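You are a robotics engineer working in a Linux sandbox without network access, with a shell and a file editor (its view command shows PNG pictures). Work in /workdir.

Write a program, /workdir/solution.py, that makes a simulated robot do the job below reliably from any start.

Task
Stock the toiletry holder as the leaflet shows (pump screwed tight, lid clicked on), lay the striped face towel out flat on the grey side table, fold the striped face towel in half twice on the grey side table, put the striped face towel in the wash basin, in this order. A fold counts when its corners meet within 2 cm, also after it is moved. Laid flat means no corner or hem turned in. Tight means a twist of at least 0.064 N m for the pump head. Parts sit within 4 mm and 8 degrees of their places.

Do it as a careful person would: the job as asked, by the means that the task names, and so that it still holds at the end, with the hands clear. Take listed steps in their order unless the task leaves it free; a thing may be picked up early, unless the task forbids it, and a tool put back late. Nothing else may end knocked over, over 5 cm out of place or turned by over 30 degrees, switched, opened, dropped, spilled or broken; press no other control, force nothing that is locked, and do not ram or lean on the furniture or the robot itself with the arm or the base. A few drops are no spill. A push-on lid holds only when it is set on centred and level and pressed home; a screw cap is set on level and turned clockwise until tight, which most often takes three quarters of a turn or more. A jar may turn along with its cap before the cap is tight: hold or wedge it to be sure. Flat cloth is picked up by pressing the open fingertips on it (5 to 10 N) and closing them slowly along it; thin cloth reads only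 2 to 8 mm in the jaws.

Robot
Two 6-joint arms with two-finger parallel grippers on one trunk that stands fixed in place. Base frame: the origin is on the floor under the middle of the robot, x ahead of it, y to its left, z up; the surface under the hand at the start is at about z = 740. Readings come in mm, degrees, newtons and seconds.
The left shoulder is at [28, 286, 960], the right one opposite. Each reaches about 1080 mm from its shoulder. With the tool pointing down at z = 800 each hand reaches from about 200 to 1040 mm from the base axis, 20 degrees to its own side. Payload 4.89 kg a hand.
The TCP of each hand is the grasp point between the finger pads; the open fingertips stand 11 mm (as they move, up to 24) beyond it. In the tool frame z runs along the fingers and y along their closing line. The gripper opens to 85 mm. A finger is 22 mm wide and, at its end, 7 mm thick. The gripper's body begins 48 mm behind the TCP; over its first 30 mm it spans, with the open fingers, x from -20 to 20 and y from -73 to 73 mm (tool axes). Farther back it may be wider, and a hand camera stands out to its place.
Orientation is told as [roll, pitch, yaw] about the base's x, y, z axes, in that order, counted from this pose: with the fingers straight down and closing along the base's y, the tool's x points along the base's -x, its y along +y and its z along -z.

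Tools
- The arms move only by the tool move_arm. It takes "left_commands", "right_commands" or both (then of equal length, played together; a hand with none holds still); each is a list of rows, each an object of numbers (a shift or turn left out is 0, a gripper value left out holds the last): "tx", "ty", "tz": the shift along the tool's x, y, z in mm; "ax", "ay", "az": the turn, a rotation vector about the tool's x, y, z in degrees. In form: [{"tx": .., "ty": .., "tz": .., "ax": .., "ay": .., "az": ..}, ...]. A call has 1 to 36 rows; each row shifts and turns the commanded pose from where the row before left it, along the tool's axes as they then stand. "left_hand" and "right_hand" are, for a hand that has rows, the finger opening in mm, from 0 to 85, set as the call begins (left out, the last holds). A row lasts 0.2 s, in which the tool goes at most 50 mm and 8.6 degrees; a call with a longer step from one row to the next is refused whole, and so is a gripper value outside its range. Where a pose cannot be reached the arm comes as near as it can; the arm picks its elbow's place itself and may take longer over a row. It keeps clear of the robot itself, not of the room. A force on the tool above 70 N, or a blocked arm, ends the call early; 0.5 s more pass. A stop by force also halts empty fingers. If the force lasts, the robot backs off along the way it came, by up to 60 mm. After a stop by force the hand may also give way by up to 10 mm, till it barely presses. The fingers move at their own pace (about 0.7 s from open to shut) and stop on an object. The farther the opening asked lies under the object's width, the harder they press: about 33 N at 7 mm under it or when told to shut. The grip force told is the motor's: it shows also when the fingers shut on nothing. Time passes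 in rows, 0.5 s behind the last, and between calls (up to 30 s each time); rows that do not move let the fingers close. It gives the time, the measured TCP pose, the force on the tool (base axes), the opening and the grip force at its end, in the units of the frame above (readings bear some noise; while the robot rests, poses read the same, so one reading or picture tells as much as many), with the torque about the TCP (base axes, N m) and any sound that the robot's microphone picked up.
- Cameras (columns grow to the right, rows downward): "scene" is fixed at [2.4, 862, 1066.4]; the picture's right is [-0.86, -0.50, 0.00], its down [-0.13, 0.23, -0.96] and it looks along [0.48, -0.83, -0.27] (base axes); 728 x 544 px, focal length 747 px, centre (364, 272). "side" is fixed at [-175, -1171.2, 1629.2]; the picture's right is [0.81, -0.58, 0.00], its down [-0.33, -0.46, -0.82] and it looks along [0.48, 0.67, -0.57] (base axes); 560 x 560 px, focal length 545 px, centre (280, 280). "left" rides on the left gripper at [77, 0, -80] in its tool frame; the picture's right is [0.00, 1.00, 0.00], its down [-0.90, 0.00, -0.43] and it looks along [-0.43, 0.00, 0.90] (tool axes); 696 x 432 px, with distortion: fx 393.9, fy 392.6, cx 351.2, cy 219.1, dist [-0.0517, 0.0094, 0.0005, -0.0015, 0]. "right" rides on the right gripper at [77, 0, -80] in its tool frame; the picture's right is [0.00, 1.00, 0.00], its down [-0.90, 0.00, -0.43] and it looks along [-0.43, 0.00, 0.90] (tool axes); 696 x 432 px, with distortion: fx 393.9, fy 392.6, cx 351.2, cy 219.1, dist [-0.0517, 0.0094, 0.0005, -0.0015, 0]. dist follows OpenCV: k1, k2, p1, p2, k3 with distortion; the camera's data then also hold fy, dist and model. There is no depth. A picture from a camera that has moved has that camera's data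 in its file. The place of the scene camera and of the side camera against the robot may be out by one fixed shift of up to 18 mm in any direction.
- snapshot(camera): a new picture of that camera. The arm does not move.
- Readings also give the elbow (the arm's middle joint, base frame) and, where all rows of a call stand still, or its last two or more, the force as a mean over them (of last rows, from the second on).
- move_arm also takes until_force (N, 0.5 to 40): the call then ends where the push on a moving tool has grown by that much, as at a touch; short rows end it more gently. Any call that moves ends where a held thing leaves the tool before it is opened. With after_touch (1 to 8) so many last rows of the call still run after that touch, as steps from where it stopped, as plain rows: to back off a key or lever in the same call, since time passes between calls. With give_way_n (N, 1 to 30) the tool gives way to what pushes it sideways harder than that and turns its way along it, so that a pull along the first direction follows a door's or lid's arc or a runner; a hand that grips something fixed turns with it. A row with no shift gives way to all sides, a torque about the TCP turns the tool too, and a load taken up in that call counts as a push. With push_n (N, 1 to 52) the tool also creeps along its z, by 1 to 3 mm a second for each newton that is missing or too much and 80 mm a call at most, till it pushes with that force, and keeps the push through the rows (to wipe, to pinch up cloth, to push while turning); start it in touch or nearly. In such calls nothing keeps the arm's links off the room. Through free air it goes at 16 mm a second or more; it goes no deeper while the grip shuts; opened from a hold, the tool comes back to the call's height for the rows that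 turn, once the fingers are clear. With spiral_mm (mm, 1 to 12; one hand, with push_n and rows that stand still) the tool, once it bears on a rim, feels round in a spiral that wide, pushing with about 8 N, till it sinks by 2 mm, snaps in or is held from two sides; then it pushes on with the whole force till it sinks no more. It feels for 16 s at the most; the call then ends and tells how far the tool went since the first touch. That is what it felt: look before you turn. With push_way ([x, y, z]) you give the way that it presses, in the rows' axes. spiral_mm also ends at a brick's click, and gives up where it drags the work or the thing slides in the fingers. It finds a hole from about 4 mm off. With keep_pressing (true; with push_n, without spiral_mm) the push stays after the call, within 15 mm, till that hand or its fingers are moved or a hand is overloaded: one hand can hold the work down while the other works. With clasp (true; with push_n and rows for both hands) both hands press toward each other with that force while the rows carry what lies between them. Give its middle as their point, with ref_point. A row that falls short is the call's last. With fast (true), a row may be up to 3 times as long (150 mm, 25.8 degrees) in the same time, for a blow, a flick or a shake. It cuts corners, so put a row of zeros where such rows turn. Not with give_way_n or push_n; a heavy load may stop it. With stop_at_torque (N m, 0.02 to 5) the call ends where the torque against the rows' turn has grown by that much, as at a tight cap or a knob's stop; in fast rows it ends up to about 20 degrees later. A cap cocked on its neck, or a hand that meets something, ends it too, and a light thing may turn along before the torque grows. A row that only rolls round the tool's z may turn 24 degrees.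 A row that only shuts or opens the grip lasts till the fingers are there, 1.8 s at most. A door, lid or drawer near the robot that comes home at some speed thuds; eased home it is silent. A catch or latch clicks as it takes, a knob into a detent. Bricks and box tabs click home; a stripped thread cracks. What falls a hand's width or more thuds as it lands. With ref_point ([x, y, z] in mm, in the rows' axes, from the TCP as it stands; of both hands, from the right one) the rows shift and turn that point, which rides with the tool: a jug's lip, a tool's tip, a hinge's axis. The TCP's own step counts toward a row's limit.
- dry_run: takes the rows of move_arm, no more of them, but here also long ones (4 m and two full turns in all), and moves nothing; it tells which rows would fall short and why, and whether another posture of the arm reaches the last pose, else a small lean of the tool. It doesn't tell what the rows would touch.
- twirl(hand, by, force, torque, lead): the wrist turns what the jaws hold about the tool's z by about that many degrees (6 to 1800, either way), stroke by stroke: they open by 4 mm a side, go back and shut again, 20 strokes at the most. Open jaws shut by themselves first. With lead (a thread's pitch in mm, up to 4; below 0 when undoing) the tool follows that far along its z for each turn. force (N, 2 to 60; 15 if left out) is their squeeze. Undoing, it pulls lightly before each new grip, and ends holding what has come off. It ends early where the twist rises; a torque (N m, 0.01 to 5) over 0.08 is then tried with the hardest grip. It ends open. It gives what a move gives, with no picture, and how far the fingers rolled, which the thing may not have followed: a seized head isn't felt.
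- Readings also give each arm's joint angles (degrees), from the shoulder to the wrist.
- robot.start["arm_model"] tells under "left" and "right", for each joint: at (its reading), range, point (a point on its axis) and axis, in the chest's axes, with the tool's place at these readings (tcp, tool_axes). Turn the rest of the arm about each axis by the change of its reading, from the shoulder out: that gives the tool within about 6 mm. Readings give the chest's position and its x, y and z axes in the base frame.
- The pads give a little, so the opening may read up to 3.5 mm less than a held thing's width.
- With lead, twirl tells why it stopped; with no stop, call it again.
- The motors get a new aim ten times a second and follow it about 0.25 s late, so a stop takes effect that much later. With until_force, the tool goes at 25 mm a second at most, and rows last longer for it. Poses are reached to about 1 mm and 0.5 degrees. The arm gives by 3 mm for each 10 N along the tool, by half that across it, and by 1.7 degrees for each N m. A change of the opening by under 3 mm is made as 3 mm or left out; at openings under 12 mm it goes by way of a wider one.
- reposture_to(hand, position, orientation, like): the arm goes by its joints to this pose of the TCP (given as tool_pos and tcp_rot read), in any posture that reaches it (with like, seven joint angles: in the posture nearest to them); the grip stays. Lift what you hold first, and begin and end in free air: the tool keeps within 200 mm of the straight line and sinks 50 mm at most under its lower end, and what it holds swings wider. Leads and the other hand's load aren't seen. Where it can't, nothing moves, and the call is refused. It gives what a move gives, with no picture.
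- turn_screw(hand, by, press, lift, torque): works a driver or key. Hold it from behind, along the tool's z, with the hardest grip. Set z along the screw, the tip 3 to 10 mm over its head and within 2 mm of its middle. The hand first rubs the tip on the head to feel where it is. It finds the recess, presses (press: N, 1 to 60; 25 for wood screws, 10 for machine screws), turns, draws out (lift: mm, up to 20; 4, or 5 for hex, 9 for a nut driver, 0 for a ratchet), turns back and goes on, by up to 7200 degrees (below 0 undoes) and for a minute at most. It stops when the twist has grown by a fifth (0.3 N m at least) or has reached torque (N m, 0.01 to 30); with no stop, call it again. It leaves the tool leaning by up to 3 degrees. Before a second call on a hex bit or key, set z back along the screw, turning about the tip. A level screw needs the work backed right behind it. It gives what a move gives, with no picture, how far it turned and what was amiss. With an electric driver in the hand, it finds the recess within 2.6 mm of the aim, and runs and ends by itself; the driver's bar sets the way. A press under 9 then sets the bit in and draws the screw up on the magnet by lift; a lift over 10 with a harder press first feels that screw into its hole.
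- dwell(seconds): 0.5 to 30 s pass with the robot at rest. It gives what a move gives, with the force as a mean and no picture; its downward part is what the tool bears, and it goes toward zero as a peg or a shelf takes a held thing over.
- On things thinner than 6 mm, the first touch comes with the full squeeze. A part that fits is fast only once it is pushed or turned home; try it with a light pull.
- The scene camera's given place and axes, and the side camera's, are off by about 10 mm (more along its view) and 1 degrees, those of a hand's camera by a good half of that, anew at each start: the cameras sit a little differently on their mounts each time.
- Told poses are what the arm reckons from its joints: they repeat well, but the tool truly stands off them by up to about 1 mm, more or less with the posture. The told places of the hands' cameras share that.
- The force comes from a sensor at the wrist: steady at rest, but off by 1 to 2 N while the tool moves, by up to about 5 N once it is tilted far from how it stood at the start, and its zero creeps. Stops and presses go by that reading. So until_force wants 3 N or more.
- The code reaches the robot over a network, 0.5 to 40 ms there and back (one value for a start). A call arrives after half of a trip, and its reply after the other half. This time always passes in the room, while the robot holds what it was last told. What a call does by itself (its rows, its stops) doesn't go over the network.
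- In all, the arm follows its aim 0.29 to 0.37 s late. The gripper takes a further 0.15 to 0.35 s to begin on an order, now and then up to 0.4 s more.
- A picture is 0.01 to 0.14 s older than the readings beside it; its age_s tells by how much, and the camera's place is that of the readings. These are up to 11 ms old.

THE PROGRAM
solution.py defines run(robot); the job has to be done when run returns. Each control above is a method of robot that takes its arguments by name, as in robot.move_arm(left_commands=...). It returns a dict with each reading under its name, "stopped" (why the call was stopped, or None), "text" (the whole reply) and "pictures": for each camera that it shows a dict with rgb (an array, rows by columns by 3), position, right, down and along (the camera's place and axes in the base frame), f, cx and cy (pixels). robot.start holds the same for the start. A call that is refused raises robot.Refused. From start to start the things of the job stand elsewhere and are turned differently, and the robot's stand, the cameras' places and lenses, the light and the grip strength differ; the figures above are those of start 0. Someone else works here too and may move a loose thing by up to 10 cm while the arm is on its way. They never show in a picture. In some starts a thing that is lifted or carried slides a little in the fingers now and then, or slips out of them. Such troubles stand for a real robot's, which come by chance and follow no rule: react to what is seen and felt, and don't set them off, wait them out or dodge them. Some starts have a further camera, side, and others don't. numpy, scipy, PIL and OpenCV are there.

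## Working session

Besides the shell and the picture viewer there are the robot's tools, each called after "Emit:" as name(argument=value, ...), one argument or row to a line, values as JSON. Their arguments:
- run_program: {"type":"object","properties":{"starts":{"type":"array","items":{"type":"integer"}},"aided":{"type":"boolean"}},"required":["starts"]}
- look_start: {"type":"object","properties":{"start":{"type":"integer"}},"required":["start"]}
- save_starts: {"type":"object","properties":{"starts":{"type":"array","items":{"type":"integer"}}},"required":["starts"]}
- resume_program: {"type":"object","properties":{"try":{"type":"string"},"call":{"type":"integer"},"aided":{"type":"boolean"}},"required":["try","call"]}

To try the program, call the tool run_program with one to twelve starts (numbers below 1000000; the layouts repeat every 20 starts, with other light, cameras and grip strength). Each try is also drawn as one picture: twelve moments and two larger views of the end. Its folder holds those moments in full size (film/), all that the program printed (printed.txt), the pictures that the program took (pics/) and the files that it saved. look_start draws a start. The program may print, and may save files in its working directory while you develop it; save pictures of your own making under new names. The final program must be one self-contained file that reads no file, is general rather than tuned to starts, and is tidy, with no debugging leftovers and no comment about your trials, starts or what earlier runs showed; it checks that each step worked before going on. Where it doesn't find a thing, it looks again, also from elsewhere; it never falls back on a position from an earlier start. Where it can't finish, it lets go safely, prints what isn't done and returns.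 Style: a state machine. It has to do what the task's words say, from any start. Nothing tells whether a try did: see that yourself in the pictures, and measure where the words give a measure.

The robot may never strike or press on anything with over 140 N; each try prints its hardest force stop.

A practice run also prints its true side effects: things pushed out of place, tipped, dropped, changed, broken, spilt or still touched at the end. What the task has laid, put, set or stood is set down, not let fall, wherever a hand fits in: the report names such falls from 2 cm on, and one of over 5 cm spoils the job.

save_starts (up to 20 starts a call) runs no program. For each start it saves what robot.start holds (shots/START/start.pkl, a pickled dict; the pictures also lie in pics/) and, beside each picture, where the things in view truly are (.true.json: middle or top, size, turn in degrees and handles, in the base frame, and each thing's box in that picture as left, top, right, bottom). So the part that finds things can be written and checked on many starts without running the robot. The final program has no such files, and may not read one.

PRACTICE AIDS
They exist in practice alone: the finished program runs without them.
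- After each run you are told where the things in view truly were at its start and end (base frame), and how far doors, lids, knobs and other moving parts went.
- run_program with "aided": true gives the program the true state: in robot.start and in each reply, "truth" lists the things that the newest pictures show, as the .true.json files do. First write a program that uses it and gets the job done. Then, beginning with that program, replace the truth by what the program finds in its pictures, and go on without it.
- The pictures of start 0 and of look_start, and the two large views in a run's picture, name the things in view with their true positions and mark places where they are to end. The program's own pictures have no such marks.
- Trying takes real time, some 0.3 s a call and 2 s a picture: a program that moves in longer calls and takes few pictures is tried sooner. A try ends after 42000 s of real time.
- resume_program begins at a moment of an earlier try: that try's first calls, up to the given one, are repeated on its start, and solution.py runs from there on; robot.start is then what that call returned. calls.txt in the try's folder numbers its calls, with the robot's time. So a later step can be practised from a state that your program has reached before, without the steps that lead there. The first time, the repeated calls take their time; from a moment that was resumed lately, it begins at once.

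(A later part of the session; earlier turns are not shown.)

```bash
cd /workdir; cat prog/35_cloth.py prog/40_robot.py
```

```text
# ---------------------------------------------------------------------------------------------
# The towel's outline
# ---------------------------------------------------------------------------------------------

TOWEL_LENGTH, TOWEL_WIDTH = 418.0, 278.0
CLOTH_TOP, FOLDED_TOP, PACKET_TOP = TABLE_TOP + 3, TABLE_TOP + 10, TABLE_TOP + 16
FOLDED_SIZE, PACKET_SIZE = (141, 421), (147, 202)  # the yellow outline, folded once and twice
STRIPE_NOTCH = 7.0  # how far the outline dips in at the end of a white stripe

# A point of the outline, the direction into the cloth, and whether it is a corner that lies flat and free.
Tip = collections.namedtuple('Tip', 'place inward plain')


def yellowness(view):
    red, green, blue = np.moveaxis(cv2.GaussianBlur(view.rgb.astype(np.float32), (0, 0), 0.7), 2, 0)
    return np.clip(((green - blue) / (red + 20) - 0.24) * 8 + 0.5, 0, 1) * (red > 0.9 * green)


def disc(diameter):
    return cv2.getStructuringElement(cv2.MORPH_ELLIPSE, (diameter, diameter))


def across(direction):
    return np.cross(Z, direction)


def bridged(mask, gap):
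    """The mask with its gaps closed, the contour of its largest piece, and the area of that piece's hull."""
    mask = cv2.morphologyEx(np.pad(mask, 40), cv2.MORPH_CLOSE, disc(gap))[40:-40, 40:-40]
    contours, _ = cv2.findContours(mask, cv2.RETR_EXTERNAL, cv2.CHAIN_APPROX_NONE)
    contour = max(contours, key=cv2.contourArea, default=np.zeros((1, 1, 2), np.int32))
    return mask, contour, cv2.contourArea(cv2.convexHull(contour))


class Loop:
    """A closed line: points a millimetre apart, anticlockwise."""

    def __init__(self, points):
        closed = np.vstack([points, points[:1]])
        run = np.cumsum(norm(closed - np.vstack([points[:1], points])))
        even = np.column_stack([np.interp(np.arange(0, run[-1] + 0.5), run, axis) for axis in closed.T])
        self.points = gaussian_filter1d(even, 1.5, axis=0, mode='wrap')

    def stretch(self, index, first, last):
        return self.points[np.arange(index + first, index + last) % len(self.points)]

    def nearest(self, point):
        return int(norm((self.points - point)[:, :2]).argmin())

    def wedge(self, index, reach):
        """The direction inward at a point, and the angle that the line makes there."""
        before, after = (unit(self.stretch(index, *ends).mean(0) - self.points[index])
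                         for ends in ((-reach, -8), (8, reach)))
        inward = unit(across(after - before))
        return inward, angle_between(before, inward) + angle_between(after, inward)

    def corner(self, index):
        """Where the straight stretches before and after a point meet."""
        sides = [self.stretch(index, *ends)[:, :2] for ends in ((-40, -7), (7, 40))]
        normals = np.array([np.linalg.svd(side - side.mean(0))[2][1] for side in sides])
        levels = [normal @ side.mean(0) for normal, side in zip(normals, sides)]
        pull = 1e-3 * np.eye(2)
        place = np.linalg.solve(normals.T @ normals + pull, normals.T @ levels + pull @ self.points[index, :2])
        return vec(*place, self.points[index, 2])


class Outline(Loop):
    """The towel's outline on a level plane. It is `whole` if the pictures show all of it."""

    def __init__(self, views, area, height):
        origin, size = vec(*area[0], 0), np.subtract(*area[::-1]).astype(int)
        cells = np.moveaxis(np.indices((*size, 1)), 0, -1)[:, :, 0]
        share = map_of(views, height, yellowness, (origin + cells).astype(np.float32))
        yellow = cv2.morphologyEx((share > 0.65).astype(np.uint8), cv2.MORPH_OPEN, disc(3))
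        mask, contour, extent = bridged(yellow, 61)
        finer = bridged(yellow, 35)
        if height == CLOTH_TOP and finer[2] > extent - 150:
            mask, contour, _ = finer

        def placed(line):
            return origin + np.column_stack([line[:, 0, 1], line[:, 0, 0], np.full(len(line), height)])

        super().__init__(placed(contour))
        self.hull = Loop(placed(contour[np.sort(cv2.convexHull(contour, returnPoints=False)[:, 0])]))
        unseen = cv2.dilate(np.isnan(share).astype(np.uint8), disc(7))
        self.area = cv2.contourArea(contour)
        self.whole = self.area > 8000 and not unseen[contour[:, 0, 1], contour[:, 0, 0]].any()
        self.middle, self.views = (self.points.min(0) + self.points.max(0)) / 2, views
        depth = cv2.distanceTransform(mask, cv2.DIST_L2, 3)
        self.core = origin + (*np.unravel_index(depth.argmax(), depth.shape), height)

    def tip(self, point):
        index = self.nearest(point)
        (inward, angle), corner = self.wedge(index, 30), self.corner(index)
        rays = np.array([turn(way * Z)[:3, :3] @ inward for way in range(-39, 40, 3)])
        fan = corner + 7 * inward + np.arange(32)[:, None, None] * rays
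        yellow, shades = (map_of(self.views, 0, feature, fan) for feature in (yellowness, brightness))
        plain = abs(angle - 98) < 18 and norm(corner - self.points[index]) < 6 and yellow.min() > 0.8 and np.ptp(shades) < 0.7
        return Tip(corner if plain else self.points[index], inward, bool(plain))

    def tips(self):
        """The places where the outline stands out sharply."""
        angles = np.array([self.hull.wedge(index, 22)[1] for index in range(len(self.hull.points))])
        sharpest = (angles == minimum_filter1d(angles, 41, mode='wrap')) & (angles < 145)
        return [self.tip(point) for point in self.hull.points[sharpest]]

    def corners(self):
        """The corners of a four-sided outline: near left, near right, far right, far left."""
        slant = (cv2.minAreaRect(self.points[:, :2].astype(np.float32))[2] + 45) % 90 - 45
        return np.array([self.corner(int((self.points @ turn((slant + way) * Z)[:3, 0]).argmax()))
                         for way in (135, -135, -45, 45)])

    def size(self):
        return sorted(cv2.minAreaRect(self.points[:, :2].astype(np.float32))[1])

    def measures(self, size, slack):
        """Whether the outline is a rectangle of about that size."""
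        fitting = np.all(np.abs(np.subtract(self.size(), size)) < slack)
        return self.whole and fitting and self.area > 0.83 * np.prod(self.size())

    def unevenness(self):
        """How far the outline strays from that of the towel lying flat, at the most."""
        ideal = ring(TOWEL_WIDTH / 2, TOWEL_LENGTH / 2, 0, 1)[0]
        corners = self.corners()
        pose = shift(corners.mean(0)) @ turn(heading(corners[2:].sum(0) - corners[:2].sum(0)) * Z)
        beyond = (np.abs(carry(inverse(pose), self.points)[:, :2]) - (TOWEL_WIDTH / 2, TOWEL_LENGTH / 2)).max(1)
        missed = norm(carry(pose, ideal)[::2, None] - self.hull.points).min(1)
        return max(beyond.max(), -beyond.min() - STRIPE_NOTCH, missed.max())

# ---------------------------------------------------------------------------------------------
# The robot
# ---------------------------------------------------------------------------------------------

HANDS = ('left', 'right')
STILL = {'tx': 0.0}
WRIST_RADIUS = 58.0


class Setback(Exception):
    """A step did not go as planned."""


class Arm:
    """The kinematics of an arm in its usual posture, with the elbow and the wrist up."""

    def __init__(self, model, chest, tool):
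        real = norm(np.array(model['axis'])) > 0.5
        self.rest, self.range = np.array(model['at'])[real], np.array(model['range'])[real]
        self.points = carry(chest, model['point'])[real]
        self.axes = unit(np.array(model['axis'])[real] @ chest[:3, :3].T)
        self.tool = tool

    def forward(self, angles):
        """The tool's pose, and a point on each joint's axis and its direction."""
        pose, points, axes = np.eye(4), [], []
        for point, axis, angle in zip(self.points, self.axes, angles - self.rest):
            points.append(carry(pose, point))
            axes.append(pose[:3, :3] @ axis)
            pose = pose @ turn(axis * angle, point)
        return pose @ self.tool, np.array(points), np.array(axes)

    def solve(self, goal):
        """The joint angles for a pose of the tool, whatever their ranges; None if the arm is too short."""
        angles = self.rest.copy()
        angles[-1] -= heading(self.tool[:3, :3].T @ goal[:3, 0] + self.tool[:3, :3].T @ np.cross(goal[:3, 1], -Z))
        for _ in range(25):
            pose, points, axes = self.forward(angles)
            twist = cv2.Rodrigues(goal[:3, :3] @ pose[:3, :3].T)[0][:, 0]
            miss = np.concatenate([place_of(goal) - place_of(pose), 200 * twist])
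            if norm(miss) < 0.5:
                angles[-1] = wrapped(angles[-1])
                return angles
            effect = np.vstack([np.cross(axes, place_of(pose) - points).T, 200 * axes.T])
            step = np.degrees(np.linalg.solve(effect.T @ effect + 50 * np.eye(6), effect.T @ miss))
            angles += step * min(1, 25 / np.abs(step).max())
        return None

    def strain(self, pose):
        """A cost that grows toward the limits of the arm; infinite beyond them."""
        angles = self.solve(pose)
        if angles is None:
            return math.inf
        room = np.minimum(angles - self.range[:, 0], self.range[:, 1] - angles)
        elbow, wrist, hand = angles[2:5]
        near_trunk = norm(carry(pose, [(0, 0, -242), (85, 0, -90)])[:, :2]).min() < 260
        near_shoulder = elbow > 157.5 or elbow > 128 and wrist < 112 - (157.5 - elbow) * 0.8
        if room.min() < 3 or elbow < 12 or not 18 < hand < 162 or near_trunk or near_shoulder:
            return math.inf
        return np.sum(np.maximum(1 - room / 15, 0)) + max(30 - elbow, 0) / 10 + ((hand - 90) / 60) ** 4

    def wrist_gap(self, bodies, pose):
        """How near the wrist and the forearm come to the bodies; 25 if they stay farther off."""
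        angles = self.solve(pose)
        if angles is None:
            return 25.0
        elbow, *wrist = self.forward(angles)[1][2:]
        line = [wrist[0] + 150 * unit(elbow - wrist[0]), *wrist]
        points = np.vstack([np.linspace(first, last, 6) for first, last in zip(line, line[1:])])
        return bodies.gaps(points, WRIST_RADIUS + 25).min() - WRIST_RADIUS

    def sweep(self, start, goal, count):
        """Poses along the straight line, turned the way that keeps the wrist within its range."""
        first, last = self.solve(start), self.solve(goal)
        poses = []
        for part in np.linspace(0, 1, count + 1)[1:-1]:
            if first is None or last is None:
                axes = (start @ turn(part * turn_between(start, goal)))[:3, :3]
            else:
                axes = self.forward(first + part * (last - first))[0][:3, :3]
            poses.append(frame(axes, place_of(start) + part * (place_of(goal) - place_of(start))))
        return poses + [goal]


class Hands:
    """Moves the hands through poses, and keeps the last readings."""

    def __init__(self, robot):
        self.robot, self.readings = robot, dict(robot.start)
        chest = frame(np.transpose(robot.start['chest axes']), robot.start['chest position'])
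        self.arms = {hand: Arm(robot.start['arm_model'][hand], chest, self.pose(hand)) for hand in HANDS}
        self.mounts, self.gains = dict.fromkeys(HANDS), dict.fromkeys(HANDS, 1.0)
        self.albums = {hand: [] for hand in HANDS}
        self.sounds = ''

    def pose(self, hand='left'):
        axes = Rotation.from_euler('xyz', self.readings[hand + '_tcp_rot'], degrees=True).as_matrix()
        return frame(axes, self.readings[hand + '_tool_pos']) @ turn(180 * Y)

    def width(self, hand='left'):
        return self.readings[hand + '_grip_width']

    def force(self, hand='left'):
        return np.array(self.readings[hand + '_ft_force'], float)

    def moment(self, hand='left'):
        return np.array(self.readings[hand + '_moment'], float)

    def wrist(self, hand='left'):
        return self.readings[hand + '_joint angles'][-1]

    def holders(self):
        """The hands that have something in their jaws."""
        return [hand for hand in HANDS if self.width(hand) > 1 and self.readings[hand + '_grip_force'] > 1]

    def send(self, rows, opening=None, **options):
        """Plays each hand's rows; returns why they were stopped, or None."""
        if opening is not None:
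            options.update({hand + '_hand': float(np.clip(opening, 0, 85)) for hand in rows})
        for first in range(0, len(next(iter(rows.values()))), 36):
            commands = {hand + '_commands': steps[first:first + 36] for hand, steps in rows.items()}
            reply = self.robot.move_arm(**commands, **options)
            self.readings.update(reply)
            self.sounds += str(reply.get('heard', ''))
            if reply['stopped'] or 'out of reach' in reply['text']:
                return reply['stopped'] or 'out of reach'
        return None

    def follow(self, ways, step=45.0, twist=8.0, rest=0, **options):
        """Takes each hand through its poses, in rows of at most `step` mm and `twist` degrees."""
        now, rows = {hand: self.pose(hand) for hand in ways}, {hand: [] for hand in ways}
        for goals in zip(*ways.values()):
            legs = {hand: (place_of(goal) - place_of(now[hand]), turn_between(now[hand], goal))
                    for hand, goal in zip(ways, goals)}
            count = math.ceil(max(max(norm(way) / step, norm(spin) / twist, 1) for way, spin in legs.values()))
            for hand, (way, spin) in legs.items():
                for _ in range(count):
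                    move = now[hand][:3, :3].T @ way / count
                    rows[hand].append(dict(zip(('tx', 'ty', 'tz', 'ax', 'ay', 'az'), map(float, (*move, *spin / count)))))
                    now[hand] = now[hand] @ shift(move) @ turn(spin / count)
        return self.send({hand: steps + [STILL] * rest for hand, steps in rows.items()}, **options)

    def go(self, *poses, hand='left', **options):
        return self.follow({hand: poses}, **options)

    def grip(self, opening, hand='left'):
        self.send({hand: [STILL]}, opening)
        return self.width(hand)

    def arrived(self, pose, hand='left'):
        now = self.pose(hand)
        return norm(place_of(now) - place_of(pose)) < 5 and norm(turn_between(now, pose)) < 3

    def snapshot(self, hand='left'):
        picture = self.robot.snapshot(camera=hand)['pictures'][hand]
        return View(picture, self.pose(hand), self.width(hand), self.mounts[hand]).balanced(self.gains[hand])

    def calibrate(self, hand, views):
        """Sets a camera's white balance, and improves its known mount until that rests on a dozen pictures."""
        if not self.albums[hand]:
            self.gains[hand] = white_balance(views)
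            views = [view.balanced(self.gains[hand]) for view in views]
        if len(self.albums[hand]) < 12:
            self.albums[hand] += views
            self.mounts[hand] = calibrate(self.albums[hand])
            for view in views:
                view.mount = self.mounts[hand]


def viewpoint(target, distance, yaw, pitch):
    """The tool's pose from which its camera sees the target a little above the picture's middle."""
    axes = tool_pose((0, 0, 0), yaw, pitch)[:3, :3]
    return frame(axes, target - axes @ (vec(77, 0, -80) + distance * vec(-0.29, 0, 0.957)))
```

```bash
cd /workdir; cat prog/50_plan.py prog/55_scene.py
```

```text
# ---------------------------------------------------------------------------------------------
# Planning how to take a part and where to bring it
# ---------------------------------------------------------------------------------------------

# In the leaflet's order: what a part sits on, where it is set on, how far it has gone in by then,
# the turns that look alike, and how much farther it goes when it is fastened.
Seat = collections.namedtuple('Seat', 'parent offset depth turns travel')
ANY_TURN = range(0, 360, 15)
SEATS = {
    'bottle': Seat('holder', vec(-80, 0, 8.5), 27, range(0, 360, 90), 0),
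    'pump': Seat('bottle', vec(0, 0, 75.5), 7, ANY_TURN, 5.3),
    'dish': Seat('holder', vec(-5, 0, 8.5), 6, (0, 180), 0),
    'soap': Seat('dish', vec(0, 0, 12), 6, (0, 180), 0),
    'beaker': Seat('holder', vec(74, 0, 8.5), 22, ANY_TURN, 0),
    'lid': Seat('beaker', vec(0, 0, 63), 7, ANY_TURN, 1),
}

# Where a part may be held: the height on its axis, its width there, the hand's yaws and pitches about
# that point, and how far the fingertips go past it.
Hold = collections.namedtuple('Hold', 'height width yaws pitches bites')
SLIGHT = (0, 10, -10, 20, -20, 30, -30)
STEEP = (0, 15, -15, 30, -30, 45, -45, 55, -55, 65, -65)
ACROSS = (90, -90, 75, -75, 105, -105)
FROM_BELOW = (130, -130, 145, -145)
HOLDS = {
    'bottle': [Hold(56, 40, range(0, 360, 90), STEEP, (12,))],
    'pump': [Hold(10, 29, ANY_TURN, STEEP, (7, 4))],
    'dish': [Hold(13, 80, (0, 180), SLIGHT, (5, 3)), Hold(13, 52, (90, 270), SLIGHT, (5, 3))],
    'soap': [Hold(13, 68, (0, 180), SLIGHT, (5, 3)), Hold(13, 42, (90, 270), SLIGHT, (5, 3))],
    'beaker': [Hold(56, 47, ANY_TURN, STEEP, (12,))],
    'lid': [Hold(6, 55, ANY_TURN, SLIGHT, (4, 2))],
}

# More holds, which will do for moving a part to a handier place.
SHIFTING_HOLDS = {
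    'bottle': [Hold(38, 40, range(0, 360, 90), ACROSS, (8,))],
    'pump': [Hold(9, 29, ANY_TURN, ACROSS + FROM_BELOW, (7, 4)), Hold(-18, 6, ANY_TURN, ACROSS, (7,))],
    'dish': [Hold(13, 52, (90, 270), (40, -40, 50, -50), (3,))],
    'soap': [Hold(13, width, (yaw, yaw + 180), (40, -40, 50, -50), (3,)) for width, yaw in ((68, 0), (42, 90))],
    'beaker': [Hold(35, 47, ANY_TURN, ACROSS, (8,))],
    'lid': [Hold(8, 55, ANY_TURN, (30, -30, 40, -40), (-1,))],
}

# `tool` is the tool's pose in the part's frame.
Grasp = collections.namedtuple('Grasp', 'cost tool width opening')

BACK_OFF = 55.0
STARTING_TURN = 30.0  # the pump is turned so far on to its thread before it is let go


@functools.lru_cache(maxsize=None)
def hand_points(opening):
    """Points all over the hand, close together on the fingers."""
    points = []
    for x, y, z, hx, hy, hz, corner, _, _ in hand_shape(opening).prisms:
        step = 5 if z + hz > -12 else 14
        outline = ring(hx, hy, corner, step)[0]
        points += [outline + (x, y, level) for level in np.linspace(z - hz, z + hz, 2 + int(hz / step))]
    return np.vstack(points)


def tightness(gaps):
    """A cost that grows as gaps get small; infinite where one is closed."""
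    return math.inf if np.min(gaps) < 1 else np.sum(np.maximum(1 - gaps / 10, 0) ** 2) * 3


def crowding(bodies, poses, opening):
    return tightness(np.min([bodies.gaps(carry(pose, hand_points(round(opening)))) for pose in poses], 0))


def backed(tool, distance):
    return tool @ shift(-distance * Z)


def raised(pose, height):
    return shift(height * Z) @ pose


def lean(tool):
    return angle_between(tool[:3, 2], -Z)


def pose_cost(arm, bodies, tool, width, opening):
    """How awkward it is to bring the open hand to a pose and to close it there."""
    cost = 0.0
    for more in (lambda: crowding(bodies, [tool], width) / 2,
                 lambda: crowding(bodies, [backed(tool, d) for d in (0, 20, BACK_OFF)], opening) / 2,
                 lambda: max(arm.strain(pose) for pose in (tool, backed(tool, BACK_OFF), raised(tool, BACK_OFF))),
                 lambda: tightness(arm.wrist_gap(bodies, raised(tool, -8)) / 2)):
        cost += more() if cost < math.inf else 0
    return cost


def grasps_on(name, pose, holds):
    """All the ways to hold a part in which the hand touches it with its pads alone."""
    shape, upward = SHAPES[name], pose[2, :3]
    for hold in holds:
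        phase = heading(upward) if hold.yaws is ANY_TURN and upward[2] < 0.99 else 0
        for yaw, pitch, bite in itertools.product(hold.yaws, hold.pitches, hold.bites):
            tool = tool_pose(hold.height * Z, phase + yaw, pitch) @ shift((bite - finger_reach(hold.width)) * Z)
            if lean(pose @ tool) > 65 or shape.distance(carry(tool, hand_points(hold.width + 2))).min() < 0.2:
                continue
            yield Grasp((hold.bites[0] - bite) * 0.15 + (pitch / 60) ** 2, tool, hold.width, min(hold.width + 20, 85))


def seat_poses(name, parent):
    return [parent @ shift(SEATS[name].offset) @ turn(angle * Z) for angle in SEATS[name].turns]


def picks_of(arm, bodies, name, pose, holds, shunned=()):
    """The grasps that can be made on a part where it lies, each with its least and its whole cost."""
    def least(grasp):
        tool = pose @ grasp.tool
        return grasp.cost + (lean(tool) / 35) ** 2 + sum(2 for other in shunned if norm(turn_between(other, tool)) < 20)

    for grasp in sorted(grasps_on(name, pose, holds), key=least):
        more, opening = min((pose_cost(arm, bodies, pose @ grasp.tool, grasp.width, opening) + 0.04 * (grasp.opening - opening), opening)
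                            for opening in {grasp.opening, min(grasp.width + 10, 85)})
        if more < math.inf:
            yield least(grasp), grasp._replace(cost=least(grasp) + more, opening=opening)


def plan_move(arm, bodies, pose, picks, goals, twist=0.0):
    """The cost, the grasp and the goal of the easiest move that ends with a clockwise twist."""
    best = (math.inf, None, None)
    for least, grasp in picks:
        if least > best[0] - 0.15:
            break
        wrist = arm.solve(pose @ grasp.tool)[-1]
        for goal in goals:
            cost = grasp.cost + (lean(goal @ grasp.tool) / 35) ** 2
            if cost > best[0] - 0.1 or lean(goal @ grasp.tool) > 70:
                continue
            tools = [goal @ turn(-angle * Z) @ grasp.tool for angle in sorted({0, twist})]
            cost += max(pose_cost(arm, bodies, tool, grasp.width, min(grasp.width + 10, 85)) for tool in tools)
            if cost < best[0]:
                wrists = [arm.solve(tool)[-1] for tool in tools]
                cost += abs(wrists[0] - wrist) / 600
                if cost < best[0] and np.ptp(wrists) < 180:
                    best = (cost, grasp, goal)
    return best


def on_its_head(pose):
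    return angle_between(pose[:3, 2], Z) > 135


def handy_places(bodies, name, pose, board):
    """Poses in which the part could rest on the board, well clear of everything else; the best first.

    A part that stands on its head is laid on its side.
    """
    shape = SHAPES[name]
    lying = angle_between(pose[:3, 2], Z) > 60
    resting = turn(90 * Y) if on_its_head(pose) else frame(pose[:3, :3]) if lying else turn(heading(pose[:3, 0]) * Z)
    resting = resting @ shift(-shape.middle)
    resting = raised(resting, -carry(resting, shape.shell(0, 400))[:, 2].min())
    spots = [carry(board, (x, y, 0)) for x in range(-120, 121, 20) for y in range(-80, 81, 20)]
    circle = ring(1, 1, 1, 0.4)[0]
    rooms = [sum(bodies.gaps(spot + radius * circle + 14 * Z).min() > 4 for radius in range(5, 90, 5))
             - 30 * (bodies.gaps(spot + np.vstack([radius * circle for radius in (5, 20, 35)]) + 14 * Z).min() < 4)
             + min(spot[0] - 440, 0) / 15 for spot in spots]
    chosen = []
    for k in np.argsort(rooms)[::-1]:
        if len(chosen) < 3 and all(norm(spots[k] - spot) > 45 for spot in chosen):
            chosen.append(spots[k])
    outward = -heading(resting[:3, 2]) if lying else 0
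    places = [shift(spot) @ turn((outward + yaw) * Z) @ resting
              for spot in chosen for yaw in (90, -90, 45, -45, 0, 135, -135, 180)]
    return [place for place in places if bodies.gaps(carry(raised(place, 6), shape.shell(0, 400))).min() > 3]

# ---------------------------------------------------------------------------------------------
# What is known about the table
# ---------------------------------------------------------------------------------------------

# How far a thing is expected to have turned about, and shifted along, three axes.
SLIDING = (0.03, 0.03, 5, 8, 8, 0.03)
ANYHOW = (10, 10, 10, 10, 10, 10)


def note(*words):
    print(*words)


class Scene:
    def __init__(self):
        self.table = self.board = None
        self.heaps = []
        self.poses = {}
        self.seated = {}  # each seated part's pose in its parent's frame
        self.fastened = set()

    def things(self, *without):
        return [(SHAPES[name], pose) for name, pose in self.poses.items() if name not in without]

    def bodies(self, *without):
        return Bodies(surroundings(self.table, self.board, self.heaps) + self.things(*without))

    def without_leaflet(self, view):
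        """Blanks out the leaflet, whose paper and drawings have the colours of the things."""
        face = [(0, y, z) for y in np.linspace(-222, 222, 40) for z in np.linspace(0, 310, 30)]
        view.blank(carry(self.poses['leaflet'], face))
        return view

    def centre(self):
        """The place to look at: between the holder and the parts that are still to go into it."""
        if 'holder' not in self.poses:
            return carry(self.table, (-140, 345, 15))
        holder = place_of(self.poses['holder'])
        loose = [place_of(self.poses[name]) for name in SEATS if name in self.poses and name not in self.seated]
        return (holder + np.mean(loose or [holder], 0)) / 2 + 20 * Z

    def riders(self, name):
        return [child for child in self.seated if SEATS[child].parent == name]

    def put(self, name, pose):
        """Notes a thing's pose; what is seated on it goes along."""
        self.poses[name] = pose
        if name in self.seated:
            self.seated[name] = inverse(self.poses[SEATS[name].parent]) @ pose
        for child in self.riders(name):
            self.put(child, pose @ self.seated[child])

    def forget(self, name):
        """Drops a loose part's pose, so that the next survey seeks it anew."""
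        if name not in self.seated:
            del self.poses[name]

    def seat(self, name, pose):
        """Notes that a part is in its seat, turned about the seat's axis as in the pose."""
        seat, parent = SEATS[name], self.poses[SEATS[name].parent]
        sunk = seat.travel * (name in self.fastened)
        self.seated[name] = shift(seat.offset - sunk * Z) @ turn(heading(parent[:3, :3].T @ pose[:3, 0]) * Z)
        self.put(name, parent @ self.seated[name])

    def agreement(self, name, pose, views, others):
        """The share of the thing's surface in sight that has its colour."""
        points = carry(pose, SHAPES[name].shell(-0.7, 200))
        seen, right = 0, 0
        for view in views:
            pixels = view.project(points)
            free = View.read(view.clear, pixels) > 0
            if others:
                free &= ~Bodies(others).hide(points, view.eye)
            seen += free.sum()
            right += View.read(colour_mask(view, COLOURS[name]).astype(np.uint8), pixels)[free].sum()
        return (right + 5) / (seen + 10)

    def borne_out(self, name, pose, share, views, others):
        """Whether enough of a thing's edges were found; if they are not many, it also has to have its colour."""
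        return share > LEAST_SHARE[name] and (share > 0.6 or self.agreement(name, pose, views, others) > 0.3)

    def track(self, name, views):
        """Refines a thing's pose; says whether the pictures bear it out."""
        if name not in self.poses:
            return False
        shape, before, others = SHAPES[name], self.poses[name], self.things(name)
        pose, share = fit(shape, before, views, others, (4, 2, 2), ANYHOW)
        if share < 1.5 * LEAST_SHARE[name]:
            pose, share = max((pose, share), fit(shape, before, views, others, (12, 6, 3, 2), ANYHOW), key=share_of)
        if self.riders(name):  # it is partly hidden, and keeps its tilt unless the pictures clearly say otherwise
            slid = fit(shape, before, views, others, (6, 3, 2), SLIDING, before[:3, :3])
            pose, share = slid if share_of(slid) > share - 0.04 else (pose, share)
        note('  track', name, round(share, 2), round(self.agreement(name, pose, views, others), 2) if share > 0 else 0, share > 0 and (place_of(pose) - place_of(self.poses[name])).round(1))
        if not self.borne_out(name, pose, share, views, others):
            return False
        self.put(name, pose)
        return True

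    def sits(self, name, views):
        """Whether a part is down in its seat: the pictures show it neither perched on it nor gone."""
        shape, seat, others = SHAPES[name], self.poses[name], self.things(name)
        level, share = fit(shape, seat, views, others, (4, 2, 2), SLIDING, seat[:3, :3])
        _, best = fit(shape, seat, views, others, (12, 6, 3, 2), ANYHOW)
        across = norm((carry(inverse(self.poses[SEATS[name].parent]), place_of(level)) - SEATS[name].offset)[:2])
        note('  sits', name, round(share, 2), round(best, 2), round(across, 1), round(self.agreement(name, level, views, others), 2))
        if best > share + 0.17 or share < LEAST_SHARE[name] and self.agreement(name, seat, views, others) < 0.3:
            return False
        if share > LEAST_SHARE[name] and across < 2.5:
            self.put(name, level)
        return share < 0.5 or across < 3.8

    def confirm(self, name, view, held=()):
        """Checks from close by that a thing is where it was, and splits a small difference."""
        shape, before, others = SHAPES[name], self.poses[name], self.things(name) + list(held)
        pose, share = fit(shape, before, [view], others, (12, 6, 4), SLIDING)
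        if share == OUT_OF_SIGHT:
            return True
        old, new = (carry(place, shape.shell(0, 300)) for place in (before, pose))
        seen = View.read(view.clear, view.project(old)) > 0
        aside = np.sum(norm(np.cross(new - old, unit(old - view.eye))) * seen) / max(seen.sum(), 1)
        way = place_of(pose) - place_of(before)
        note('  confirm', name, round(share, 2), round(self.agreement(name, before, [view], others), 2), round(aside, 1), way.round(1), turn_between(before, pose).round(1))
        if share < 0.35:
            return self.agreement(name, before, [view], others) > 0.35
        if norm(way) < 2.5:
            self.put(name, shift(way / 2) @ before @ turn(turn_between(before, pose) / 2))
        return aside < 4

    def locate(self, views, centre):
        """Finds the holder and all parts; returns the names of those that were not found."""
        views = [self.without_leaflet(view) for view in views]
        if not self.track('holder', views) and self.search(['holder'], views, centre):
            return ['holder']
        missing = []
        for name in reversed(SEATS):
            if name in self.seated and (self.riders(name) or self.sits(name, views)):
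                continue
            self.seated.pop(name, None)
            if not self.track(name, views):
                self.poses.pop(name, None)
                missing.append(name)
        return self.search(missing, views, centre)

    def search(self, missing, views, centre):
        """Seeks things near a place and in their seats; returns the names of those that were not found."""
        finder, lost = Finder(views, centre, 260) if missing else None, set(missing)
        for name in (name for name in COLOURS if name in missing):
            others = self.things(name, *(self.seated if name == 'holder' else ()))
            pose, share = finder.find(name, others)
            if share < LEAST_SHARE[name] + 0.08 and name != 'holder':
                pose, share = max((pose, share), finder.find(name, others, FRAME_TOP), key=share_of)
            note('  find', name, round(share, 2))
            if self.borne_out(name, pose, share, views, others):
                self.put(name, pose)
                lost.remove(name)
        for name, seat in SEATS.items():
            if name in self.seated or seat.parent not in self.poses:
                continue
            if name in lost:
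                self.poses[name] = seat_poses(name, self.poses[seat.parent])[0]
                if self.track(name, views):
                    lost.remove(name)
                else:
                    del self.poses[name]
            if name in self.poses and self.near_seat(name):
                self.seat(name, self.poses[name])
        return [name for name in missing if name in lost]

    def near_seat(self, name):
        seat, pose = SEATS[name], self.poses[name]
        seats = seat_poses(name, self.poses[seat.parent])
        offset = carry(inverse(seats[0]), place_of(pose))
        if seat.turns is ANY_TURN:
            angle = angle_between(seats[0][:3, 2], pose[:3, 2])
        else:
            angle = min(norm(turn_between(other, pose)) for other in seats)
        if norm(offset[:2]) < 20: note('  misfit', name, offset.round(1), round(angle, 1))
        slack = 2.5 if name in self.fastened else 1
        return (norm(offset[:2]) < 3.5 * slack and angle < 6.5 * slack
                and -4 * slack - seat.travel < offset[2] < max(3, seat.depth / 4) * slack)
```

```bash
cd /workdir; cat prog/60_stock.py
```

```text
# ---------------------------------------------------------------------------------------------
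# The job, as a state machine: each state does one step and returns the next state
# ---------------------------------------------------------------------------------------------

PARKED = {'left': tool_pose((420, 520, 1100)), 'right': tool_pose((420, -520, 1100))}
ROUND_VIEWS = ((-90, 10), (0, -10), (0, 45), (90, 10))
TIGHT = 0.105  # N m, well over what the task asks
LEAST_TURN = 150.0  # a pump that is tight sooner sits cocked on the neck
MOST_TAKES = 12  # of one part


def clicked(sounds):
    return 'snap' in sounds or 'click' in sounds


class Stocking:
    """The states that stock the holder, all with the left hand."""

    def __init__(self, robot):
        self.hands, self.scene = Hands(robot), Scene()
        self.arm = self.hands.arms['left']
        self.part = self.grasp = self.goal = self.origin = None
        self.holding = self.direct = False
        self.shunned, self.takes = [], collections.Counter()
        self.turned = 0.0

    def move(self, *poses, **options):
        """A move that nothing should stop."""
        stopped = self.hands.go(*poses, **options)
        if stopped:
            raise Setback(f'the hand was stopped: {stopped}')

    def fly(self, opening=85.0, **goals):
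        """Moves empty hands between poses high above the things."""
        ways = {hand: self.hands.arms[hand].sweep(self.hands.pose(hand), goal, 4) for hand, goal in goals.items()}
        if self.hands.follow(ways, step=130, twist=24, rest=2, fast=True, opening=opening):
            raise Setback('a hand was stopped on its way')

    def moving_points(self, opening=0.0):
        """Points all over the left hand and the part that it holds, in the tool's frame."""
        points = hand_points(round(max(self.hands.width(), opening) / 5) * 5)
        if self.holding:
            points = np.vstack([points, carry(inverse(self.grasp.tool), SHAPES[self.part].shell(0, 200))])
        return points

    def travel(self, goal, opening=None):
        """Brings the left hand, and the part that it holds, over everything in its way."""
        start, bodies = self.hands.pose(), self.scene.bodies(self.holding and self.part)
        points = self.moving_points(opening or 0)

        def gaps(pose):
            return vec(bodies.gaps(carry(pose, points)).min(), self.arm.wrist_gap(bodies, pose))

        wanted = np.minimum(np.minimum(gaps(start), gaps(goal)) - 2, 15)
        count = 2 + int(max(norm(place_of(goal) - place_of(start)) / 25, norm(turn_between(start, goal)) / 12))
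        for level in [0, *(max(start[2, 3], goal[2, 3]) + np.arange(0, 200, 25))]:
            first, last = (raised(pose, max(level - pose[2, 3], 0)) for pose in (start, goal))
            way = self.arm.sweep(first, last, count)
            if all(np.all(gaps(pose) > wanted) for pose in way):
                break
        way = [first] * int(first[2, 3] > start[2, 3] + 1) + way[1:-1:2] + [last] + [goal] * int(last[2, 3] > goal[2, 3] + 1)
        pace = {} if self.holding else {'step': 90, 'twist': 22, 'fast': True}
        self.move(*way, rest=2, opening=opening, **pace)
        if not self.hands.arrived(goal):
            raise Setback('the hand fell short of its goal')

    def rise(self, hand='left', height=960.0):
        pose = self.hands.pose(hand)
        if pose[2, 3] < height - 5:
            self.hands.go(raised(pose, height - pose[2, 3]), hand=hand)

    def look_round(self, centre, distance=370, stances=ROUND_VIEWS, hand='left'):
        views = []
        for yaw, pitch in stances[::-1] if self.hands.wrist(hand) > 0 else stances:
            poses = (viewpoint(centre, distance, yaw * part, pitch * part + 25 * (1 - part)) for part in (1, 0.6, 0.3, 0))
            pose = next((pose for pose in poses if self.hands.arms[hand].strain(pose) < math.inf), None)
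            if pose is not None:
                self.fly(**{hand: pose})
                views.append(self.hands.snapshot(hand))
        return views

    def map_table(self):
        scene = self.scene
        self.fly(right=raised(self.hands.pose('right'), 40))
        self.fly(right=PARKED['right'])
        views = self.look_round(vec(540, -20, TABLE_TOP), 480, [(-70, 10), (0, 10), (70, 10)])
        near_views = self.look_round(vec(470, 300, TABLE_TOP), 520, [(0, 25)])
        scene.table, _ = find_table(views + near_views)
        centre = scene.centre()
        near_views += self.look_round(centre)
        views += near_views
        self.hands.calibrate('left', views)
        scene.table, _ = find_table(views)
        scene.poses['leaflet'] = find_leaflet(views, scene.table)
        heaps = [(find_heap(views, scene.table, colour), height) for colour, height in ((GREEN, 112), (YELLOW, 70))]
        scene.heaps = [(*heap, height) for heap, height in heaps if heap]
        missing = scene.locate(near_views, centre)
        found = find_board(near_views, scene.table, scene.things())
        if found is None:
            raise Setback('the board was not found')
        scene.board, scene.poses['stand'] = found
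        note('mapped', len(views), missing)
        return 'survey' if missing else self.choose_step()

    def survey(self):
        """Looks at all the parts; for any that is not to be seen, looks from other places too."""
        self.rise()
        centre = self.scene.centre()
        views = self.look_round(centre)
        self.hands.calibrate('left', views)
        missing = self.scene.locate(views, centre)
        for x, y in ((-220, 380), (-140, 170), (-10, 345), (-200, -100)):
            if missing:
                centre = carry(self.scene.table, (x, y, 15))
                views = [self.scene.without_leaflet(view) for view in self.look_round(centre, 330)]
                missing = self.scene.search(missing, views, centre)
        if missing:
            raise Setback('not found: ' + ', '.join(missing))
        self.scene.fastened &= set(self.scene.seated)
        return self.choose_step()

    def choose_step(self):
        """The state for the leaflet's first step that is not done."""
        for name in SEATS:
            self.part = name
            if name not in self.scene.seated:
                return 'take'
            if SEATS[name].travel and name not in self.scene.fastened:
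                return 'screw' if name == 'pump' else 'press'
        return 'map_towel'

    def plan_shift(self, name, useful):
        """Plans to move a part to a handy place on the board; says whether there is a way."""
        bodies, pose = self.scene.bodies(name), self.scene.poses[name]
        picks = picks_of(self.arm, bodies, name, pose, HOLDS[name] + SHIFTING_HOLDS[name], self.shunned)
        picks = list(itertools.islice(picks, 40))
        for place in handy_places(bodies, name, pose, self.scene.board) if picks else ():
            goals = [place @ turn(roll * Z) for roll in (SEATS[name].turns if on_its_head(pose) else [0])]
            cost, grasp, goal = plan_move(self.arm, bodies, pose, picks, goals)
            if grasp and useful(goal):
                self.part, self.grasp, self.goal = name, grasp, goal
                note('shift', name, round(cost, 1), grasp.width, place_of(place), round(heading(place[:3, 2])))
                return True
        return False

    def plan(self):
        """Plans to bring the part to its seat; else to a handier place; else to clear its neighbour away."""
        scene, name = self.scene, self.part
        bodies, pose = scene.bodies(name), scene.poses[name]
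        seats = seat_poses(name, scene.poses[SEATS[name].parent])

        def to_seat(start):
            picks = picks_of(self.arm, bodies, name, start, HOLDS[name], self.shunned)
            return plan_move(self.arm, bodies, start, picks, seats, STARTING_TURN * (name == 'pump'))

        cost, self.grasp, self.goal = to_seat(pose)
        self.direct = not (cost > 11 and self.plan_shift(name, lambda place: to_seat(place)[0] < min(cost - 4, 13)))
        if self.grasp is None:
            self.direct = False
            in_the_way = (other for other in SEATS if other != name and other not in scene.seated and
                          any(picks_of(self.arm, scene.bodies(name, other), name, pose, HOLDS[name] + SHIFTING_HOLDS[name])))
            if not any(self.plan_shift(other, lambda place: norm(place_of(place) - place_of(pose)) > 110)
                       for other in in_the_way):
                self.scene.forget(name)
                raise Setback(f'there is no way to take the {name}')
        note('plan', self.part, round(cost, 1), self.direct, self.grasp.width, self.grasp.opening, round(lean(pose @ self.grasp.tool)), round(lean(self.goal @ self.grasp.tool)))

    def take(self):
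        """Looks at the part from close by, closes the fingers on it and lifts it."""
        self.takes[self.part] += 1
        if self.takes[self.part] > MOST_TAKES:
            return 'stuck'
        self.plan()
        hands, scene, name, grasp = self.hands, self.scene, self.part, self.grasp
        before = scene.poses[name]
        self.shunned.append(before @ grasp.tool)
        self.travel(backed(before @ grasp.tool, BACK_OFF), grasp.opening)
        if not scene.confirm(name, hands.snapshot()):
            self.shunned.pop()
            raise Setback(f'the {name} is not where it was')
        tool = scene.poses[name] @ grasp.tool
        self.move(backed(tool, 30))
        if hands.go(tool, step=5, until_force=6) and norm(place_of(hands.pose()) - place_of(tool)) > 2.5:
            raise Setback(f'the fingers met something on the way to the {name}')
        width = hands.grip(grasp.width - 8)
        note('  grip', width, hands.readings['left_grip_force'], hands.force(), carry(inverse(tool), place_of(hands.pose())))
        if not -4.5 < width - grasp.width < 3:
            scene.forget(name)
            raise Setback(f'the fingers did not close on the {name} as planned')
        self.origin, self.holding, hands.sounds = hands.pose(), True, ''
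        scene.seated.pop(name, None)
        self.grasp = grasp._replace(tool=inverse(scene.poses.pop(name)) @ self.origin)
        self.lift()
        return 'bring' if self.direct else 'put_aside'

    def lift(self):
        """Lifts the held part, and away from the table's edge if that is near and the way is free."""
        scene, start = self.scene, raised(self.origin, 15)
        bodies, points = scene.bodies(), self.moving_points()
        to_edge = np.min(TABLE_SIZE / 2 - np.abs(place_of(start) - place_of(scene.table))[:2])
        inward = unit((place_of(scene.board) - place_of(start)) * (1, 1, 0))
        for reach in np.linspace(max(120 - to_edge, 0), 0, 4):
            way = [shift(part * (reach * inward + (BACK_OFF - 15) * Z)) @ start for part in np.linspace(0, 1, 6)]
            if all(bodies.gaps(carry(pose, points)).min() > 8 for pose in way) and self.arm.strain(way[-1]) < math.inf:
                break
        self.move(start, way[-1], step=20, rest=1)

    def held_pose(self):
        return self.hands.pose() @ inverse(self.grasp.tool)

    def check_hold(self, view):
        """Sees whether the part has slid down in the fingers."""
        shape, tool, expected = SHAPES[self.part], view.tool, self.held_pose()
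        others, across = self.scene.things(), tool[:3, 1]
        level = unit(np.cross(across, -Z))
        axes = np.column_stack([level, across, np.cross(level, across)])
        _, share = fit(shape, expected, [view], others, (10,), (0.03, 0.03, 0.3, 0.1, 0.2, 0.1), axes)
        note('  hold', round(share, 2), self.hands.width())
        if share == OUT_OF_SIGHT or share > 0.55:
            return
        guesses = [shift(slide * axes[:, 2]) @ expected for slide in (2, 5, 8, 12)]
        pose, best = max((fit(shape, guess, [view], others, (14, 10), (0.03, 0.3, 0.3, 0.1, 0.2, 5), axes)
                          for guess in guesses), key=share_of)
        note('    moved?', round(best, 2), (axes.T @ expected[:3, :3] @ turn_between(expected, pose)).round(1), (axes.T @ (place_of(pose) - place_of(expected))).round(1))
        if best > max(share + 0.2, 0.6):
            self.grasp = self.grasp._replace(tool=inverse(pose) @ tool)

    def bring(self):
        """Carries the part over its seat, and makes sure of both."""
        hands, scene, name = self.hands, self.scene, self.part
        seat = SEATS[name]
        seated = inverse(scene.poses[seat.parent]) @ self.goal

        def over(height):
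            return scene.poses[seat.parent] @ seated @ shift(height * Z) @ self.grasp.tool

        clear = seat.depth - SHAPES[name].low[2] + 18
        self.travel(over(clear))
        view = hands.snapshot()
        self.check_hold(view)
        if not scene.confirm('bottle' if name == 'pump' else 'holder', view, [(SHAPES[name], self.held_pose())]):
            raise Setback('the holder is not where it was')
        if hands.go(over(clear), over(seat.depth + 5), step=5, until_force=5):
            raise Setback(f'the {name} met something above its seat')
        self.goal = scene.poses[seat.parent] @ seated
        return 'seat'

    def height_over_goal(self):
        return carry(inverse(self.goal), place_of(self.held_pose()))[2]

    def push(self, force, rows=3, **options):
        """Pushes the held part along its seat's axis."""
        way = self.hands.pose()[:3, :3].T @ -self.goal[:3, 2]
        return self.hands.send({'left': [STILL] * rows}, push_n=force, push_way=way.tolist(), **options)

    def seat(self):
        """Lowers the part into its seat, feeling round for it if the part stops on the rim."""
        hands, name = self.hands, self.part
        margin = max(3, SEATS[name].depth / 3)
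        touched = hands.go(self.goal @ shift(-9 * Z) @ self.grasp.tool, step=2, until_force=4)
        note('  seat', bool(touched), round(self.height_over_goal(), 1), hands.force())
        if not touched:
            raise Setback(f'the {name} found no seat')
        perched = self.height_over_goal() > margin + 1.5
        if self.height_over_goal() > margin and name != 'soap':
            self.push(8, spiral_mm=5)
            note('  spiral', round(self.height_over_goal(), 1), carry(inverse(self.goal), place_of(self.held_pose())), hands.force(), hands.readings['text'][:200])
            perched = self.height_over_goal() > margin + 1.5
            if perched:
                raise Setback(f'the {name} does not go into its seat')
        if name == 'lid' and clicked(hands.sounds):
            self.scene.fastened.add(name)
        if name == 'pump':
            self.turned = 0.0
            pump = self.held_pose() @ shift(-1.5 * Z)
            hands.go(*(pump @ turn(-STARTING_TURN * part * Z) @ self.grasp.tool for part in np.linspace(0, 1, 6)))
            note('  started', hands.force(), hands.moment(), hands.readings['stopped'])
        self.release()
        if not perched:
            self.scene.seat(name, self.scene.poses[name])
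        self.shunned = []
        return 'survey'

    def release(self):
        if self.holding:
            self.scene.poses[self.part], self.holding = self.held_pose(), False
        self.hands.grip(self.grasp.width + 10)
        self.move(backed(self.hands.pose(), BACK_OFF), step=20)

    def set_down(self, tool):
        """Lowers the held part from above the tool's pose until it rests, and lets it go."""
        self.move(raised(tool, 16), step=15)
        self.hands.go(raised(tool, -12), step=2.5, until_force=3.5)
        self.release()

    def put_aside(self):
        self.travel(raised(self.goal @ self.grasp.tool, 40))
        self.check_hold(self.hands.snapshot())
        self.set_down(self.goal @ self.grasp.tool)
        self.shunned = []
        return 'survey'

    def screw(self):
        """Turns the pump from above by half turns, so that its nozzle stays between the fingers.

        It counts as fastened when a second visit, with a fresh grip, finds it just as tight.
        """
        hands, scene = self.hands, self.scene
        holder = scene.poses['holder']
        axis = frame(holder[:3, :3], carry(scene.poses['bottle'], (0, 0, 77 + finger_reach(29))))
        home = axis @ tool_pose((0, 0, 0), 90 - heading(holder[:3, 0]))
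        stroke = 210 - (120 - heading(scene.poses['pump'][:3, 1])) % 180
        start = home @ turn((180 - stroke) * Z)
        self.travel(backed(start, BACK_OFF), 52)
        if not scene.confirm('holder', hands.snapshot()):
            raise Setback('the holder is not where it was')
        if hands.go(start, step=5, until_force=6):
            raise Setback('the fingers met something on the way to the pump')
        before, tight = self.turned, False
        while not tight and self.turned < 1300:
            self.move(*self.arm.sweep(hands.pose(), start, 4), twist=22, fast=True, rest=1)
            if not 25 < hands.grip(21) < 32:
                raise Setback('the fingers did not close on the collar of the pump')
            wrist = hands.wrist()
            tight = self.tighten(wrist - stroke, 4.0 if before or self.turned + stroke > 600 else 10.0)
            self.turned += wrist - hands.wrist()
            note('  stroke', round(self.turned), tight, carry(inverse(start), place_of(hands.pose())), hands.force(), hands.moment())
            hands.grip(52)
            start, stroke = home, 180
        self.move(backed(hands.pose(), BACK_OFF), step=20)
        on_thread = tight and self.turned > LEAST_TURN
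        if on_thread and self.turned < before + 35:
            scene.fastened.add('pump')
        scene.seat('pump', scene.poses['pump'] @ turn((before - self.turned) * Z))
        return 'survey' if on_thread else 'take'

    def tighten(self, last_wrist, pace):
        """Turns the held collar until the wrist is at an angle; says whether it got tight on the way."""
        hands = self.hands
        zero = hands.moment()[2]
        while hands.wrist() > last_wrist + 5:
            rows = [{'az': pace}] * math.ceil((hands.wrist() - last_wrist) / pace - 0.4)
            if hands.send({'left': rows}, push_n=5, stop_at_torque=0.08) is None:
                break
            twists = []
            while len(twists) < 2 or twists[-1] > 0.04 and len(twists) < 10:
                hands.send({'left': [{'az': 3.0}]})
                twists.append(hands.moment()[2] - zero)
                note('    step', hands.wrist(), round(twists[-1], 2))
                if sum(twists[-2:]) > 2 * TIGHT:
                    return True
        return False

    def press(self):
        """Presses the lid with the fingertips on both sides of its spout, until it is heard to click."""
        hands, scene = self.hands, self.scene
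        self.goal = lid = scene.poses['lid']
        bodies = scene.bodies('lid', 'beaker')
        tools = [lid @ tool_pose((0, 0, 10.8 + finger_reach(33)), yaw) for yaw in ANY_TURN]
        tool = min(tools, key=lambda tool: pose_cost(self.arm, bodies, tool, 33, 33))
        self.travel(backed(tool, 45), 33)
        if not scene.confirm('lid', hands.snapshot()):
            raise Setback('the lid is not where it was')
        self.move(backed(tool, 12))
        if not hands.go(backed(tool, -6), step=3, until_force=4):
            raise Setback('the fingers did not find the lid')
        for force in (12, 20, 30, 40, 50):
            if not clicked(hands.sounds):
                self.push(force, 4)
                note('  press', force, hands.force(), carry(inverse(tool), place_of(hands.pose())), hands.sounds)
        hands.go(backed(tool, 45), step=15, opening=38)
        if not clicked(hands.sounds):
            return 'take'
        scene.fastened.add('lid')
        scene.seat('lid', lid)
        return 'survey'

    def put_back(self):
        """After a setback: puts back what the hand still holds, and draws the hand away."""
        hands = self.hands
        if self.holding and hands.width() > self.grasp.width - 4.5:
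            hands.go(raised(hands.pose(), 60), step=20)
            self.travel(raised(self.origin, 45))
            self.set_down(self.origin)
            self.scene.forget(self.part)
        elif hands.pose()[2, 3] < 950:
            self.holding = False
            hands.grip(hands.width() + 12)
            hands.go(backed(hands.pose(), 45), step=15)
        self.holding = False
        return 'survey' if self.scene.board is not None else 'map_table'
```

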